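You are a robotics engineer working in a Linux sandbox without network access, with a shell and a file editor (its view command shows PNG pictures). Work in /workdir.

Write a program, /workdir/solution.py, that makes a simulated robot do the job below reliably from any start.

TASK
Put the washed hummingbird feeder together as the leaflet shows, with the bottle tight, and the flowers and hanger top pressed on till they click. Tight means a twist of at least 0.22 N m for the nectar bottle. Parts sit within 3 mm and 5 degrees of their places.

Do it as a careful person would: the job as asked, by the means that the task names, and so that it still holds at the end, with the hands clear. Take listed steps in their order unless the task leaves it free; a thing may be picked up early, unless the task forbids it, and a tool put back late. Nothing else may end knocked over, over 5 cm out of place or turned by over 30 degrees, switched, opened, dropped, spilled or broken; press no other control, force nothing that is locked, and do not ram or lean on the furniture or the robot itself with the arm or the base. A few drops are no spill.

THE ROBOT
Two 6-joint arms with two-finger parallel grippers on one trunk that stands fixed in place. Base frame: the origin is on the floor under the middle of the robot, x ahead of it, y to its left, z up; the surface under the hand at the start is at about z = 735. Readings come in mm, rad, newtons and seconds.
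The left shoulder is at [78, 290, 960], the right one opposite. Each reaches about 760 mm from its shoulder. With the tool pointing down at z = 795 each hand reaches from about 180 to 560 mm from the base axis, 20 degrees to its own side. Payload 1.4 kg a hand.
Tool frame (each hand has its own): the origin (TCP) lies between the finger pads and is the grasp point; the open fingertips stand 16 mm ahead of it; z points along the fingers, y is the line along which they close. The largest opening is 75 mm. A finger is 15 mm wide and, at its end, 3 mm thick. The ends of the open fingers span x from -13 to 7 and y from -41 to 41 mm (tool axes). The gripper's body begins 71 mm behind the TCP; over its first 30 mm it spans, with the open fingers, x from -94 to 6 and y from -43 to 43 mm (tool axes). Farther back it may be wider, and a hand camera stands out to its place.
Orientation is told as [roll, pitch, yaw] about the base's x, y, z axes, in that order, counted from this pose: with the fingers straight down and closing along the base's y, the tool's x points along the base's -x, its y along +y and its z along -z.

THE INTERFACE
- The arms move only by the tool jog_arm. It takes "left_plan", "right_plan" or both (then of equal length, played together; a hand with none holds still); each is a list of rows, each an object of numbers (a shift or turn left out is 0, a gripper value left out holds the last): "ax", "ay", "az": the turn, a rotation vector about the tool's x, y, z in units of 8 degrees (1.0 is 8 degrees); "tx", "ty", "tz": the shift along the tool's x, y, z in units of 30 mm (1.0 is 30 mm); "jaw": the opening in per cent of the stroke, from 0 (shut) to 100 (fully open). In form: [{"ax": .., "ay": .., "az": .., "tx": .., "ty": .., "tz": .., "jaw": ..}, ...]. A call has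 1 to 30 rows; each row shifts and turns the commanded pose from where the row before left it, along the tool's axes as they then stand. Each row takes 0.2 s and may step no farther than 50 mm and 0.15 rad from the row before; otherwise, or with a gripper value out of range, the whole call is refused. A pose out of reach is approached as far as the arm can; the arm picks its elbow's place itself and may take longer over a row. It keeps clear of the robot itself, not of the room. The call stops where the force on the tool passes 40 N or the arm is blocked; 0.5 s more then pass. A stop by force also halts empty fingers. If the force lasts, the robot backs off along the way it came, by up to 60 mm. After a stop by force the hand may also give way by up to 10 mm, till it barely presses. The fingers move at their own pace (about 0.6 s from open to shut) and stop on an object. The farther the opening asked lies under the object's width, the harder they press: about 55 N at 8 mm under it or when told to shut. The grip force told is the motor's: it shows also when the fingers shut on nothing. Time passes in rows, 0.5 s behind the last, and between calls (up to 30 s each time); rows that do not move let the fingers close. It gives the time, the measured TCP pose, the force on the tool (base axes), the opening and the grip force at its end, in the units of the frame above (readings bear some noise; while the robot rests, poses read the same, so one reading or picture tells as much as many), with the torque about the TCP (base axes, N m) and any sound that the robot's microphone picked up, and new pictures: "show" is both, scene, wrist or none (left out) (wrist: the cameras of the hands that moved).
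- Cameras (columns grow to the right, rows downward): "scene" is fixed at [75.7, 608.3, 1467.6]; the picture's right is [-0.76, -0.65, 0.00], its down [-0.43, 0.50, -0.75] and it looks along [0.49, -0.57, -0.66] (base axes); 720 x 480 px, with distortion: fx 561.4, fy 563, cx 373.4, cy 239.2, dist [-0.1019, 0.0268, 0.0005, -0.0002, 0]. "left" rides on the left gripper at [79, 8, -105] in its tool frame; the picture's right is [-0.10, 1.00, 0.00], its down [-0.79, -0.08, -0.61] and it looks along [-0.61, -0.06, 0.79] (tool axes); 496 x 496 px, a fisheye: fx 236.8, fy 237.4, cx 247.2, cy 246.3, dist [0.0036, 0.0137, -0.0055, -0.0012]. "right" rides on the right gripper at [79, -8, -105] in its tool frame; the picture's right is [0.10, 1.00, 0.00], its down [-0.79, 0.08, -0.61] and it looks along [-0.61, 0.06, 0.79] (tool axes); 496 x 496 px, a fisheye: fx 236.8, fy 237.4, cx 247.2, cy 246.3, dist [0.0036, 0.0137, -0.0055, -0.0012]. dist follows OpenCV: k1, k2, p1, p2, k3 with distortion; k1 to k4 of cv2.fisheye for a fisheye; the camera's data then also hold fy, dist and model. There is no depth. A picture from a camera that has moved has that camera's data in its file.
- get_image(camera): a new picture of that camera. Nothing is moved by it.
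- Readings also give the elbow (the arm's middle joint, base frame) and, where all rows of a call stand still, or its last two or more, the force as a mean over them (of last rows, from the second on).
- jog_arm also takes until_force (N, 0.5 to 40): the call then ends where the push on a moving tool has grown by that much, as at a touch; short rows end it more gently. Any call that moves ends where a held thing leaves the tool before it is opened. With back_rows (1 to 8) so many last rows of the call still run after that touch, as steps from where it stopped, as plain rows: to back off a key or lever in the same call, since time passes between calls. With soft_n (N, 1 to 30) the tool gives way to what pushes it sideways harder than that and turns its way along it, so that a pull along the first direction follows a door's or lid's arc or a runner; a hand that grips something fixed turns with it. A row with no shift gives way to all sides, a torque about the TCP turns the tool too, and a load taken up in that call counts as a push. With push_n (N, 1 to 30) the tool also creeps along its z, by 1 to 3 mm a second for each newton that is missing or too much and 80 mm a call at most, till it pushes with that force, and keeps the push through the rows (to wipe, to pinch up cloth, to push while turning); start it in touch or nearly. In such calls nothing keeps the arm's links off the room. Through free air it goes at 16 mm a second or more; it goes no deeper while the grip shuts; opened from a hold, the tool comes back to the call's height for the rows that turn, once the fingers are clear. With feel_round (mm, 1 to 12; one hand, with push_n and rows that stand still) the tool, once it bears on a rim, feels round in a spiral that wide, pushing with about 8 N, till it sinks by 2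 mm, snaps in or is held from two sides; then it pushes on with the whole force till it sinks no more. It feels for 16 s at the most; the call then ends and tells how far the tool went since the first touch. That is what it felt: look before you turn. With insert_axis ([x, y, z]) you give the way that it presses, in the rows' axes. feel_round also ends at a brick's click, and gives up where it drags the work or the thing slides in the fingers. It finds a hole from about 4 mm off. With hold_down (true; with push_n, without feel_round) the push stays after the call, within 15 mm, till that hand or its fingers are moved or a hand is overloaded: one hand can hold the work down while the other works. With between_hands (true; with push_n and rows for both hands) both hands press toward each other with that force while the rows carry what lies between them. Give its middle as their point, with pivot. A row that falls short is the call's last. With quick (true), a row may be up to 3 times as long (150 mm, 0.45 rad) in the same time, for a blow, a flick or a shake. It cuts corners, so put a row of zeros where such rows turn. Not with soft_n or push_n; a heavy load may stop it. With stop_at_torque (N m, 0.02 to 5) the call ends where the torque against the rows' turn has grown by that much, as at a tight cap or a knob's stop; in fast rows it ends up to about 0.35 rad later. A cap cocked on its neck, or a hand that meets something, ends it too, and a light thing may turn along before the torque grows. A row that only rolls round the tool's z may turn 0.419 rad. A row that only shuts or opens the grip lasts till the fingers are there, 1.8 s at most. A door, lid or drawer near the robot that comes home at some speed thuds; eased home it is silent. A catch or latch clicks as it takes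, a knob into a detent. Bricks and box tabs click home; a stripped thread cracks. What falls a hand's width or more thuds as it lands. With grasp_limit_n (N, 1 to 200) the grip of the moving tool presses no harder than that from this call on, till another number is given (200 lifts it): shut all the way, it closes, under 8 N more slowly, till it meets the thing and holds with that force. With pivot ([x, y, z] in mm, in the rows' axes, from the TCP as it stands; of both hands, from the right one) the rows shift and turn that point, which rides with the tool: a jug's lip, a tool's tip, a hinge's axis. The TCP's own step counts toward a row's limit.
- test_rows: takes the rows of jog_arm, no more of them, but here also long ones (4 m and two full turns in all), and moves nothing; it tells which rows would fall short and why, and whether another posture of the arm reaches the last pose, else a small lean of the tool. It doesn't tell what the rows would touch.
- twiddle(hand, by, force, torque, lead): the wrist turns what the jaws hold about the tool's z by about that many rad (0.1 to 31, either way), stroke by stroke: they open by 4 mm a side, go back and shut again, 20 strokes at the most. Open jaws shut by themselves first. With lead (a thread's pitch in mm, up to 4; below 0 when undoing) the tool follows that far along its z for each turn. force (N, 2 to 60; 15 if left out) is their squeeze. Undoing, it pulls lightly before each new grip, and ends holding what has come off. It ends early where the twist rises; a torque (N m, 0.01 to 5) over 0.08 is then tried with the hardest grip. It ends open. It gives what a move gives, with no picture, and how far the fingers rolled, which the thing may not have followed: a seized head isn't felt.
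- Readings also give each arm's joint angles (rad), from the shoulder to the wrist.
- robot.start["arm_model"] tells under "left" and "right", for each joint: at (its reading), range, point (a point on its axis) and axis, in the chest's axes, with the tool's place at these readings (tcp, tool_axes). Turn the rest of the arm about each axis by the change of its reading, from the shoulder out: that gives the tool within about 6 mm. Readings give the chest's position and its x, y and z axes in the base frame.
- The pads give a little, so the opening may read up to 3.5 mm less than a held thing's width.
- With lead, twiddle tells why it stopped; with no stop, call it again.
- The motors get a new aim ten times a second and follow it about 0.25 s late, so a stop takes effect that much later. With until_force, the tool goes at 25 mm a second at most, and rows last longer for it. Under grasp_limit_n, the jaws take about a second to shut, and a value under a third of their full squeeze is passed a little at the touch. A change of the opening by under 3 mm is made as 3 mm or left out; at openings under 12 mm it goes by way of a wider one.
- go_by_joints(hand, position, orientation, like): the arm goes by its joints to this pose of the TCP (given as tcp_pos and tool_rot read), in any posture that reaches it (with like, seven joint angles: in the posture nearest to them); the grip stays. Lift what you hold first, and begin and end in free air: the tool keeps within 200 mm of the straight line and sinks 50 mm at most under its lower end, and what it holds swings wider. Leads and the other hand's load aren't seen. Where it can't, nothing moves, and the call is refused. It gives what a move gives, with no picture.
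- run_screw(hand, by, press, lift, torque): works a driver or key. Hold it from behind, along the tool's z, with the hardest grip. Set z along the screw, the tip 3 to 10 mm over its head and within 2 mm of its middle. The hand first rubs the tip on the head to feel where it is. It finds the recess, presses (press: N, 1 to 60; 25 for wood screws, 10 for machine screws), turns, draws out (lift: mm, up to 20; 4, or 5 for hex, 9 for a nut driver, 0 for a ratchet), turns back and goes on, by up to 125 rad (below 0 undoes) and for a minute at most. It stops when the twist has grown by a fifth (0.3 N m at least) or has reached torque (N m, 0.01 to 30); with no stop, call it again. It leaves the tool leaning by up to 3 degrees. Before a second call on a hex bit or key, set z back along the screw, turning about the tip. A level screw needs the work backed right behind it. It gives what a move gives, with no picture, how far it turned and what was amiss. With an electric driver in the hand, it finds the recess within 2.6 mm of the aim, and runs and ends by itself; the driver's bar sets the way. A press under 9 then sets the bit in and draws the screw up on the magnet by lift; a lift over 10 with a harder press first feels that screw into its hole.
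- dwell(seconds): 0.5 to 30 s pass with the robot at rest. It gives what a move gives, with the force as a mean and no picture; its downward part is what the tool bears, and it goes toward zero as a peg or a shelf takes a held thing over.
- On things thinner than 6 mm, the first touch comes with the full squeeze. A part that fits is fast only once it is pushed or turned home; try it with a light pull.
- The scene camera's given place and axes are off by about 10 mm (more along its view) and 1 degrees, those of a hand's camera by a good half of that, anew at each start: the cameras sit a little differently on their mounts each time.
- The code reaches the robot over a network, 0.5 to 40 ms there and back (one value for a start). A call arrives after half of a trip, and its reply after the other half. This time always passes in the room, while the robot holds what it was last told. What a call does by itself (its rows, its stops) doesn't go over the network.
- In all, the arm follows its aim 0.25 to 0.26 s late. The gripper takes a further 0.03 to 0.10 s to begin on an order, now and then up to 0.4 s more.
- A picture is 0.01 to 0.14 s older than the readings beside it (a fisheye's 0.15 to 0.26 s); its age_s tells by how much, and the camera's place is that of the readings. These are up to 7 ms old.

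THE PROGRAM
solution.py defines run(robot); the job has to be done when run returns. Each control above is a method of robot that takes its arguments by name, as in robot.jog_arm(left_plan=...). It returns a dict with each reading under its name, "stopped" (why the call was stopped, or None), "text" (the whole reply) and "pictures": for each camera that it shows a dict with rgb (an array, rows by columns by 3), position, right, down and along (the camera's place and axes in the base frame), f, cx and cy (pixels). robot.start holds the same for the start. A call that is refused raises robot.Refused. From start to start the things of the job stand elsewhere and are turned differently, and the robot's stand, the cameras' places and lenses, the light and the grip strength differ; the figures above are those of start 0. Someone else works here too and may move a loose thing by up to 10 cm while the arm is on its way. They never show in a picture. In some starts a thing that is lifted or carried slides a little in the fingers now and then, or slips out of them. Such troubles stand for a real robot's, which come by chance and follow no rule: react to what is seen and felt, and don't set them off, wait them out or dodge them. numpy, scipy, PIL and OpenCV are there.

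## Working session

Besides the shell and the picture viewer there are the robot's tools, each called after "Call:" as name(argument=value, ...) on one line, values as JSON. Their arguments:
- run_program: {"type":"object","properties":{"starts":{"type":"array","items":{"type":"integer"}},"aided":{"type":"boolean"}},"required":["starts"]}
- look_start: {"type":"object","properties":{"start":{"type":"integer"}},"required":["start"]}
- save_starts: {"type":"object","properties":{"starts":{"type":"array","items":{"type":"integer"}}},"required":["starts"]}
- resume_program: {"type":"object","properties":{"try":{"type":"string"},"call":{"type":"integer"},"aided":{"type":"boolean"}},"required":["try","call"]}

Start 0 reads:
t: 0.0
left_tcp_pos: [298.2, 145.0, 968.0]
left_tool_rot: [0.005, 0.017, -0.002]
left_ft_force: [0.3, 0.0, 0.1]
left_moment: [-0.01, -0.03, -0.01]
left_width: 75.0
left_grip_force: 0.0
left_joint angles: [0.501, 0.206, 0.0, 1.648, 1.306, 1.567, 0.499]
left_elbow: [125.0, 264.2, 1218.0]
right_tcp_pos: [252.6, -475.5, 966.3]
right_tool_rot: [-0.016, 0.0, -0.002]
right_ft_force: [-0.7, -0.8, -0.1]
right_moment: [0.03, -0.03, 0.01]
right_width: 75.0
right_grip_force: 0.1
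right_joint angles: [-0.63, 0.079, 0.0, 1.798, 1.255, 1.585, -0.63]
right_elbow: [93.0, -324.1, 1223.0]
chest position: [0.0, 0.0, 960.1]
chest axes: [[1.0, 0.0, 0.0], [0.0, 1.0, 0.0], [0.0, 0.0, 1.0]]
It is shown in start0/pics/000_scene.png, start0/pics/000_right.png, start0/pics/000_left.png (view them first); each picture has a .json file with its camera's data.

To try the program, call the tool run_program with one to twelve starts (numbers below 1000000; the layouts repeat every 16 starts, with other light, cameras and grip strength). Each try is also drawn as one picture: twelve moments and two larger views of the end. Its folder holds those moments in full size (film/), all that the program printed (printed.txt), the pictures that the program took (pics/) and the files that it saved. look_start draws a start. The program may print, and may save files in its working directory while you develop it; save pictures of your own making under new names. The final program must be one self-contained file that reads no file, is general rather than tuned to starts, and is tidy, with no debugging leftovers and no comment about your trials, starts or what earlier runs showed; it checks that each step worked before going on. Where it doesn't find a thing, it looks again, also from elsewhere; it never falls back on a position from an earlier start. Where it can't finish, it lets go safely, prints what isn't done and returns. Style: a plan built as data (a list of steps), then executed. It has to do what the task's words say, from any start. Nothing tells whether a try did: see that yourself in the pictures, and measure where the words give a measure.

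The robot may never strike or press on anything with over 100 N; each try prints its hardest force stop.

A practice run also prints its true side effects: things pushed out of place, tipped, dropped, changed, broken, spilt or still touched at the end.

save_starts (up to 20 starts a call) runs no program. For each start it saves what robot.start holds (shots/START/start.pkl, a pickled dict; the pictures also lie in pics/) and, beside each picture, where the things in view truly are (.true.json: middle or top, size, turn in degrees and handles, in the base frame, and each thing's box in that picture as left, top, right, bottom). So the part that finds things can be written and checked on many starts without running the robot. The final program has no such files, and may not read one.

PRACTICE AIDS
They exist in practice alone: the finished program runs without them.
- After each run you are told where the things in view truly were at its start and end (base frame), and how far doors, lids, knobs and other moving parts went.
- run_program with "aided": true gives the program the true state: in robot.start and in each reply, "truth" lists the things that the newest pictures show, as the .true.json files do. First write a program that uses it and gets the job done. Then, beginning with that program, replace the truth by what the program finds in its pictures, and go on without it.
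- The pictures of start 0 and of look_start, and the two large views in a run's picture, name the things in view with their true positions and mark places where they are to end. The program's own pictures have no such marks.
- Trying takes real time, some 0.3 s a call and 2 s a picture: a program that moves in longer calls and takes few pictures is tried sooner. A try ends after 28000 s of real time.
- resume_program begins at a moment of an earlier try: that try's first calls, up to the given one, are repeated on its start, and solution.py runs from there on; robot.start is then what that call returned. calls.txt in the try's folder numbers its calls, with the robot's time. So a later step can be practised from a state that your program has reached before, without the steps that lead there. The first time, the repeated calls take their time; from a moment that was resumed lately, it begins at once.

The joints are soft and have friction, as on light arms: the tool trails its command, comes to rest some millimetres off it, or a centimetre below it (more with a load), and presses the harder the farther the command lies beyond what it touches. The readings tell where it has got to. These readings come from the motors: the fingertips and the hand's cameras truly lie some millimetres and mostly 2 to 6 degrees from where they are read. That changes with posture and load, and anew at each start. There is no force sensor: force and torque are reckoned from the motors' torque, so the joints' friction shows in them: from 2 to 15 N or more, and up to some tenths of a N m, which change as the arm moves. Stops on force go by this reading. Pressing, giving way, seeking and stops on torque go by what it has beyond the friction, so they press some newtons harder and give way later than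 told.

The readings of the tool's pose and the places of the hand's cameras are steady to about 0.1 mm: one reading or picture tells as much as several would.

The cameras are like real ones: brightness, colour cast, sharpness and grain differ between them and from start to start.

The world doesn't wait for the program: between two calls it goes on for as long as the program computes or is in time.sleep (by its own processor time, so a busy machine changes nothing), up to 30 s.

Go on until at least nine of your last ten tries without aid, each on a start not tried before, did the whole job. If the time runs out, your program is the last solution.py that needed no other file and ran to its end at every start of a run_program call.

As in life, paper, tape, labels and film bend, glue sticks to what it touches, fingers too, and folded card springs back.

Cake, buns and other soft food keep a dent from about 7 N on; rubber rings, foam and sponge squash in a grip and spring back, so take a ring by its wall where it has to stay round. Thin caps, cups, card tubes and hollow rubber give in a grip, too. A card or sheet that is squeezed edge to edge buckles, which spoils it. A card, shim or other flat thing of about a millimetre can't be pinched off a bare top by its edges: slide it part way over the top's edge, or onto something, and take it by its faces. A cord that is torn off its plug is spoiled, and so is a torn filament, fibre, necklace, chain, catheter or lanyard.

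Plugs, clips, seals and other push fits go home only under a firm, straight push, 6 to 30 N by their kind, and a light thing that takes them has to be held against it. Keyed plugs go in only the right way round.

```bash
cd /workdir; ls -laR . | head -50; cat start0/pics/*.json; nproc; free -g; python3 -c "import cv2, scipy, numpy; print(cv2.__version__, scipy.__version__, numpy.__version__)"; python3 --version
```

```text
.:
total 16
drwxr-xr-x  4 agent agent 4096 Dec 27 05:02 .
drwxr-xr-x 22 root  root  4096 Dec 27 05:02 ..
drwxr-xr-x  2 agent agent 4096 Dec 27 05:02 pics
drwxr-xr-x  3 agent agent 4096 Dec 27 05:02 start0

./pics:
total 8
drwxr-xr-x 2 agent agent 4096 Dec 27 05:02 .
drwxr-xr-x 4 agent agent 4096 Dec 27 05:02 ..

./start0:
total 12
drwxr-xr-x 3 agent agent 4096 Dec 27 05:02 .
drwxr-xr-x 4 agent agent 4096 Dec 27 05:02 ..
drwxr-xr-x 2 agent agent 4096 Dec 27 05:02 pics

./start0/pics:
total 1356
drwxr-xr-x 2 agent agent   4096 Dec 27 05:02 .
drwxr-xr-x 3 agent agent   4096 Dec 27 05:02 ..
-rw-r--r-- 1 agent agent    271 Jan  1  1970 000_left.json
-rw-r--r-- 1 agent agent 392017 Jan  1  1970 000_left.png
-rw-r--r-- 1 agent agent    274 Jan  1  1970 000_right.json
-rw-r--r-- 1 agent agent 399845 Jan  1  1970 000_right.png
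-rw-r--r-- 1 agent agent    274 Jan  1  1970 000_scene.json
-rw-r--r-- 1 agent agent 570648 Jan  1  1970 000_scene.png
{"position": [220.8, 152.2, 1074.5], "right": [0.1008, 0.9949, 0.004], "down": [0.7964, -0.0831, 0.599], "along": [0.5963, -0.0572, -0.8008], "f": 236.8, "cx": 247.2, "cy": 246.3, "fy": 237.4, "dist": [0.0036, 0.0137, -0.0055, -0.0012], "model": "fisheye", "age_s": 0.18}{"position": [173.0, -481.4, 1072.0], "right": [-0.0958, 0.9953, -0.0165], "down": [0.787, 0.0859, 0.6109], "along": [0.6094, 0.0455, -0.7915], "f": 236.8, "cx": 247.2, "cy": 246.3, "fy": 237.4, "dist": [0.0036, 0.0137, -0.0055, -0.0012], "model": "fisheye", "age_s": 0.251}{"position": [75.7, 608.3, 1467.6], "right": [-0.7561, -0.6544, 0.0], "down": [-0.4313, 0.4983, -0.7522], "along": [0.4923, -0.5687, -0.659], "f": 561.4, "cx": 373.4, "cy": 239.2, "fy": 563.0, "dist": [-0.1019, 0.0268, 0.0005, -0.0002, 0], "model": "radial", "age_s": 0.076}2
               total        used        free      shared  buff/cache   available
Mem:               3           0           3           0           0           3
Swap:              0           0           0
4.12.0 1.16.1 2.3.5
Python 3.13.15
```

View /workdir/start0/pics/000_scene.png

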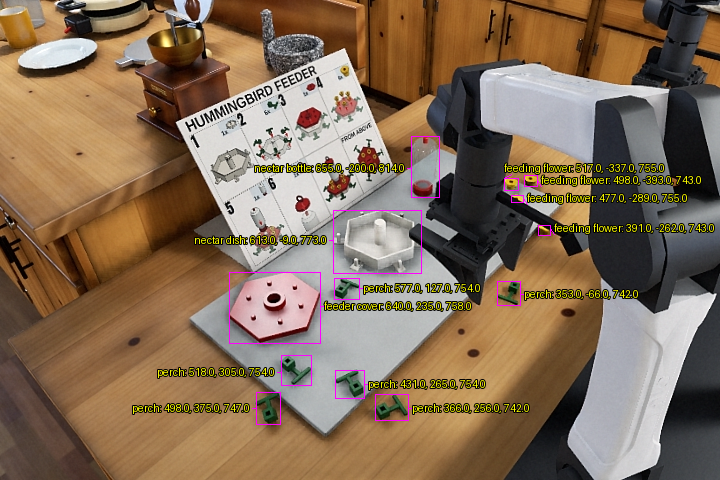

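View /workdir/start0/pics/000_left.png

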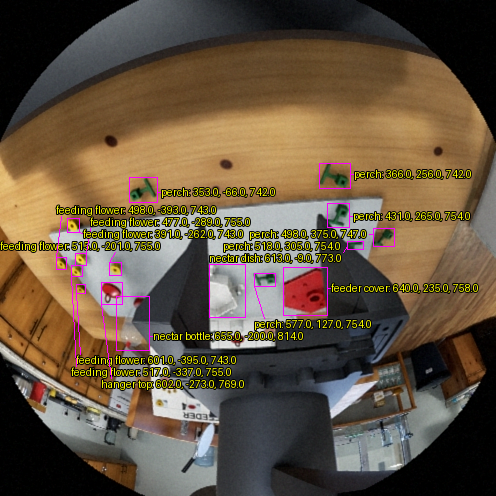

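View /workdir/start0/pics/000_right.png

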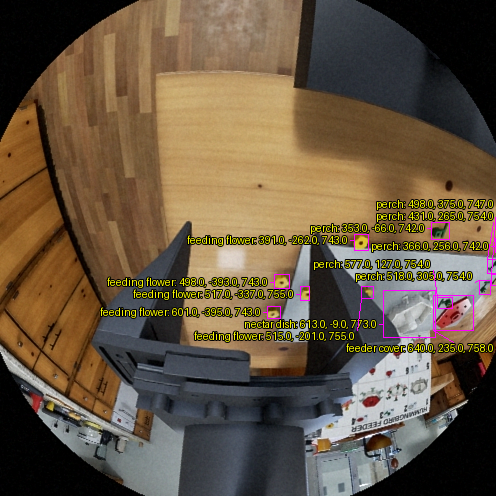

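Call:
save_starts(starts=[0,1,2,3,4,5,6,7,8,9,10,11,12,13,14,15])

```text
shots/0: start.pkl, pics/000_scene.true.json, pics/000_right.true.json, pics/000_left.true.json
shots/1: start.pkl, pics/000_scene.true.json, pics/000_right.true.json, pics/000_left.true.json
shots/2: start.pkl, pics/000_scene.true.json, pics/000_right.true.json, pics/000_left.true.json
shots/3: start.pkl, pics/000_scene.true.json, pics/000_right.true.json, pics/000_left.true.json
shots/4: start.pkl, pics/000_scene.true.json, pics/000_right.true.json, pics/000_left.true.json
shots/5: start.pkl, pics/000_scene.true.json, pics/000_right.true.json, pics/000_left.true.json
shots/6: start.pkl, pics/000_scene.true.json, pics/000_right.true.json, pics/000_left.true.json
shots/7: start.pkl, pics/000_scene.true.json, pics/000_right.true.json, pics/000_left.true.json
shots/8: start.pkl, pics/000_scene.true.json, pics/000_right.true.json, pics/000_left.true.json
shots/9: start.pkl, pics/000_scene.true.json, pics/000_right.true.json, pics/000_left.true.json
shots/10: start.pkl, pics/000_scene.true.json, pics/000_right.true.json, pics/000_left.true.json
shots/11: start.pkl, pics/000_scene.true.json, pics/000_right.true.json, pics/000_left.true.json
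shots/12: start.pkl, pics/000_scene.true.json, pics/000_right.true.json, pics/000_left.true.json
shots/13: start.pkl, pics/000_scene.true.json, pics/000_right.true.json, pics/000_left.true.json
shots/14: start.pkl, pics/000_scene.true.json, pics/000_right.true.json, pics/000_left.true.json
shots/15: start.pkl, pics/000_scene.true.json, pics/000_right.true.json, pics/000_left.true.json
```

Call:
look_start(start=1)

```text
t: 0.0
left_tcp_pos: [268.3, 453.4, 1007.3]
left_tool_rot: [0.017, -0.001, 0.002]
left_ft_force: [-0.2, 0.8, 0.2]
left_moment: [-0.03, -0.01, -0.02]
left_width: 74.9
left_grip_force: 0.1
left_joint angles: [-0.539, 0.084, 0.0, 1.63, 1.419, 1.585, -0.538]
left_elbow: [96.1, 321.0, 1223.1]
right_tcp_pos: [292.8, -160.6, 1022.5]
right_tool_rot: [0.005, 0.0, 0.0]
right_ft_force: [0.1, 0.2, -0.3]
right_moment: [0.01, 0.03, 0.02]
right_width: 74.9
right_grip_force: 0.0
right_joint angles: [0.464, 0.154, 0.0, 1.491, 1.496, 1.566, 0.463]
right_elbow: [114.0, -273.0, 1221.1]
chest position: [0.2, -0.2, 959.9]
chest axes: [[1.0, 0.0, 0.0], [0.0, 1.0, 0.0], [0.0, 0.0, 1.0]]
pictures: runs/002_start1/pics/000_scene.png, runs/002_start1/pics/000_right.png, runs/002_start1/pics/000_left.png
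```

```bash
cd /workdir; ls -R shots/0; python3 -c "
import json
d=json.load(open('shots/0/pics/000_scene.true.json'))
print(json.dumps(d)[:6000])
d=json.load(open('shots/0/pics/000_left.true.json'))
print(json.dumps(d)[:6000])
import pickle
s=pickle.load(open('shots/0/start.pkl','rb'))
for k,v in s.items():
    if k!='pictures': print(k,v)
print({k:list(v.keys()) for k,v in s['pictures'].items()})
"
```

```text
shots/0:
pics
start.pkl

shots/0/pics:
000_left.json
000_left.png
000_left.true.json
000_right.json
000_right.png
000_right.true.json
000_scene.json
000_scene.png
000_scene.true.json
{"time_s": 0.0, "things": [{"name": "nectar dish", "centre": [613.0, -9.0, 773.0], "size": [180.0, 164.0, 53.0], "yaw": 98.0, "tilt": 0, "foot_top_z": [747.0, 800.0], "box": [333, 210, 421, 273]}, {"name": "feeder cover", "centre": [640.0, 235.0, 758.0], "size": [138.0, 159.0, 22.0], "yaw": -90.0, "tilt": 0, "foot_top_z": [747.0, 769.0], "box": [229, 272, 320, 343]}, {"name": "perch", "centre": [518.0, 305.0, 754.0], "size": [40.0, 38.0, 15.0], "yaw": 180.0, "tilt": 0, "foot_top_z": [747.0, 762.0], "box": [281, 355, 311, 385]}, {"name": "perch", "centre": [366.0, 256.0, 742.0], "size": [40.0, 38.0, 15.0], "yaw": -111.0, "tilt": 0, "foot_top_z": [735.0, 750.0], "box": [375, 394, 408, 420]}, {"name": "perch", "centre": [577.0, 127.0, 754.0], "size": [40.0, 38.0, 15.0], "yaw": -78.0, "tilt": 0, "foot_top_z": [747.0, 762.0], "box": [334, 278, 359, 299]}, {"name": "perch", "centre": [431.0, 265.0, 754.0], "size": [40.0, 38.0, 15.0], "yaw": -18.0, "tilt": 0, "foot_top_z": [747.0, 762.0], "box": [335, 370, 364, 398]}, {"name": "perch", "centre": [498.0, 375.0, 747.0], "size": [40.0, 38.0, 15.0], "yaw": -30.0, "tilt": 20, "foot_top_z": [731.0, 762.0], "box": [256, 392, 280, 424]}, {"name":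 "perch", "centre": [353.0, -66.0, 742.0], "size": [40.0, 38.0, 15.0], "yaw": 100.0, "tilt": 0, "foot_top_z": [735.0, 750.0], "box": [497, 281, 520, 305]}, {"name": "feeding flower", "centre": [515.0, -201.0, 755.0], "size": [28.0, 29.0, 16.0], "yaw": -163.0, "tilt": 0, "foot_top_z": [747.0, 763.0]}, {"name": "feeding flower", "centre": [477.0, -289.0, 755.0], "size": [28.0, 29.0, 16.0], "yaw": 21.0, "tilt": 0, "foot_top_z": [747.0, 763.0], "box": [511, 195, 523, 202]}, {"name": "feeding flower", "centre": [498.0, -393.0, 743.0], "size": [28.0, 29.0, 16.0], "yaw": 173.0, "tilt": 0, "foot_top_z": [735.0, 751.0], "box": [524, 175, 537, 186]}, {"name": "feeding flower", "centre": [601.0, -395.0, 743.0], "size": [28.0, 29.0, 16.0], "yaw": 34.0, "tilt": 0, "foot_top_z": [735.0, 751.0]}, {"name": "feeding flower", "centre": [391.0, -262.0, 743.0], "size": [28.0, 29.0, 16.0], "yaw": -143.0, "tilt": 0, "foot_top_z": [735.0, 752.0], "box": [538, 225, 550, 235]}, {"name": "feeding flower", "centre": [517.0, -337.0, 755.0], "size": [28.0, 29.0, 16.0], "yaw": -179.0, "tilt": 0, "foot_top_z": [747.0, 763.0], "box": [504, 178, 518, 190]}, {"name": "nectar bottle", "centre": [655.0, -200.0, 814.0], "size": [54.0, 54.0, 134.0], "yaw": -90.0, "tilt": 0, "foot_top_z": [747.0, 881.0], "box": [411, 136, 439, 197]}, {"name": "hanger top", "centre": [602.0, -273.0, 769.0], "size": [54.0, 54.0, 43.0], "yaw": -9.0, "tilt": 0, "foot_top_z": [747.0, 790.0]}]}
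{"time_s": 0.0, "things": [{"name": "nectar dish", "centre": [613.0, -9.0, 773.0], "size": [180.0, 164.0, 53.0], "yaw": 98.0, "tilt": 0, "foot_top_z": [747.0, 800.0], "box": [209, 264, 245, 317]}, {"name": "feeder cover", "centre": [640.0, 235.0, 758.0], "size": [138.0, 159.0, 22.0], "yaw": -90.0, "tilt": 0, "foot_top_z": [747.0, 769.0], "box": [283, 267, 327, 315]}, {"name": "perch", "centre": [518.0, 305.0, 754.0], "size": [40.0, 38.0, 15.0], "yaw": 180.0, "tilt": 0, "foot_top_z": [747.0, 762.0], "box": [347, 241, 363, 249]}, {"name": "perch", "centre": [366.0, 256.0, 742.0], "size": [40.0, 38.0, 15.0], "yaw": -111.0, "tilt": 0, "foot_top_z": [735.0, 750.0], "box": [319, 163, 350, 188]}, {"name": "perch", "centre": [577.0, 127.0, 754.0], "size": [40.0, 38.0, 15.0], "yaw": -78.0, "tilt": 0, "foot_top_z": [747.0, 762.0], "box": [254, 273, 275, 286]}, {"name": "perch", "centre": [431.0, 265.0, 754.0], "size": [40.0, 38.0, 15.0], "yaw": -18.0, "tilt": 0, "foot_top_z": [747.0, 762.0], "box": [327, 203, 349, 227]}, {"name": "perch", "centre": [498.0, 375.0, 747.0], "size": [40.0, 38.0, 15.0], "yaw": -30.0, "tilt": 20, "foot_top_z": [731.0, 762.0], "box": [373, 228, 394, 246]}, {"name": "perch", "centre": [353.0, -66.0, 742.0], "size": [40.0, 38.0, 15.0], "yaw": 100.0, "tilt": 0, "foot_top_z": [735.0, 750.0], "box": [129, 177, 157, 202]}, {"name": "feeding flower", "centre": [515.0, -201.0, 755.0], "size": [28.0, 29.0, 16.0], "yaw": -163.0, "tilt": 0, "foot_top_z": [747.0, 763.0], "box": [109, 262, 121, 275]}, {"name": "feeding flower", "centre": [477.0, -289.0, 755.0], "size": [28.0, 29.0, 16.0], "yaw": 21.0, "tilt": 0, "foot_top_z": [747.0, 763.0], "box": [75, 253, 86, 265]}, {"name": "feeding flower", "centre": [498.0, -393.0, 743.0], "size": [28.0, 29.0, 16.0], "yaw": 173.0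, "tilt": 0, "foot_top_z": [735.0, 751.0], "box": [56, 257, 66, 269]}, {"name": "feeding flower", "centre": [601.0, -395.0, 743.0], "size": [28.0, 29.0, 16.0], "yaw": 34.0, "tilt": 0, "foot_top_z": [735.0, 751.0], "box": [76, 284, 85, 293]}, {"name": "feeding flower", "centre": [391.0, -262.0, 743.0], "size": [28.0, 29.0, 16.0], "yaw": -143.0, "tilt": 0, "foot_top_z": [735.0, 752.0], "box": [67, 218, 79, 232]}, {"name": "feeding flower", "centre": [517.0, -337.0, 755.0], "size": [28.0, 29.0, 16.0], "yaw": -179.0, "tilt": 0, "foot_top_z": [747.0, 763.0], "box": [71, 265, 82, 276]}, {"name": "nectar bottle", "centre": [655.0, -200.0, 814.0], "size": [54.0, 54.0, 134.0], "yaw": -90.0, "tilt": 0, "foot_top_z": [747.0, 881.0], "box": [116, 296, 149, 350]}, {"name": "hanger top", "centre": [602.0, -273.0, 769.0], "size": [54.0, 54.0, 43.0], "yaw": -9.0, "tilt": 0, "foot_top_z": [747.0, 790.0], "box": [101, 282, 122, 304]}]}
stopped None
text t: 0.0
left_tcp_pos: [298.2, 145.0, 968.0]
left_tool_rot: [0.005, 0.017, -0.002]
left_ft_force: [0.3, 0.0, 0.1]
left_moment: [-0.01, -0.03, -0.01]
left_width: 75.0
left_grip_force: 0.0
left_joint angles: [0.501, 0.206, 0.0, 1.648, 1.306, 1.567, 0.499]
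left_elbow: [125.0, 264.2, 1218.0]
right_tcp_pos: [252.6, -475.5, 966.3]
right_tool_rot: [-0.016, 0.0, -0.002]
right_ft_force: [-0.7, -0.8, -0.1]
right_moment: [0.03, -0.03, 0.01]
right_width: 75.0
right_grip_force: 0.1
right_joint angles: [-0.63, 0.079, 0.0, 1.798, 1.255, 1.585, -0.63]
right_elbow: [93.0, -324.1, 1223.0]
chest position: [0.0, 0.0, 960.1]
chest axes: [[1.0, 0.0, 0.0], [0.0, 1.0, 0.0], [0.0, 0.0, 1.0]]
t 0.0
left_tcp_pos [298.2, 145.0, 968.0]
left_tool_rot [0.005, 0.017, -0.002]
left_ft_force [0.3, 0.0, 0.1]
left_moment [-0.01, -0.03, -0.01]
left_width 75.0
left_grip_force 0.0
left_joint angles [0.501, 0.206, 0.0, 1.648, 1.306, 1.567, 0.499]
left_elbow [125.0, 264.2, 1218.0]
right_tcp_pos [252.6, -475.5, 966.3]
right_tool_rot [-0.016, 0.0, -0.002]
right_ft_force [-0.7, -0.8, -0.1]
right_moment [0.03, -0.03, 0.01]
right_width 75.0
right_grip_force 0.1
right_joint angles [-0.63, 0.079, 0.0, 1.798, 1.255, 1.585, -0.63]
right_elbow [93.0, -324.1, 1223.0]
chest position [0.0, 0.0, 960.1]
chest axes [[1.0, 0.0, 0.0], [0.0, 1.0, 0.0], [0.0, 0.0, 1.0]]
arm_model {'left': {'at': [0.50161, 0.20665, 0.0, 1.64742, 1.30533, 1.56783, 0.49916], 'range': [[-2.58309, 3.01942], [-1.53589, 2.05949], [0.0, 0.0], [0.03491, 3.05433], [-1.53589, 1.53589], [0.03491, 3.10669], [-2.05949, 2.05949]], 'point': [[60.0, 300.0, -40.9], [77.5, 290.4, 0.0], [77.5, 290.4, 0.0], [125.0, 264.3, 258.4], [346.0, 143.1, 247.5], [379.5, 124.8, 172.8], [344.2, 144.0, 138.2]], 'axis': [[0.0, 0.0, -1.0], [0.4809, 0.8768, 0.0], [0.0, 0.0, 0.0], [0.4809, 0.8768, 0.0], [0.4809, 0.8768, 0.0], [0.8766, -0.4808, -0.0178], [0.017, -0.006, 0.9998]], 'slides': [False, False, False, False, False, False, False], 'tcp': [298.0, 144.9, 8.0], 'tool_axes': [[-0.9999, 0.0024, 0.0171], [0.0025, 1.0, 0.0059], [-0.017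, 0.006, -0.9998]]}, 'right': {'at': [-0.63076, 0.07871, 0.0, 1.79856, 1.25542, 1.58441, -0.62989], 'range': [[-2.58309, 3.01942], [-1.53589, 2.05949], [0.0, 0.0], [0.03491, 3.05433], [-1.53589, 1.53589], [0.03491, 3.10669], [-2.05949, 2.05949]], 'point': [[60.0, -300.0, -40.9], [76.2, -311.8, 0.0], [76.2, -311.8, 0.0], [92.9, -324.0, 263.2], [296.2, -472.4, 246.5], [328.6, -496.2, 172.9], [296.7, -473.4, 137.2]], 'axis': [[0.0, 0.0, 1.0], [0.5898, 0.8076, 0.0], [0.0, 0.0, 0.0], [0.5898, 0.8076, 0.0], [0.5898, 0.8076, 0.0], [-0.8075, 0.5897, -0.0089], [-0.0008, -0.0163, -0.9999]], 'slides': [False, False, False, False, False, False, False], 'tcp': [252.6, -475.5, 6.3], 'tool_axes': [[-1.0, 0.0009, 0.0008], [0.0009, 0.9999, -0.0163], [-0.0008, -0.0163, -0.9999]]}}
{'scene': ['position', 'right', 'down', 'along', 'f', 'cx', 'cy', 'fy', 'dist', 'model', 'age_s', 'rgb'], 'right': ['position', 'right', 'down', 'along', 'f', 'cx', 'cy', 'fy', 'dist', 'model', 'age_s', 'rgb'], 'left': ['position', 'right', 'down', 'along', 'f', 'cx', 'cy', 'fy', 'dist', 'model', 'age_s', 'rgb']}
```

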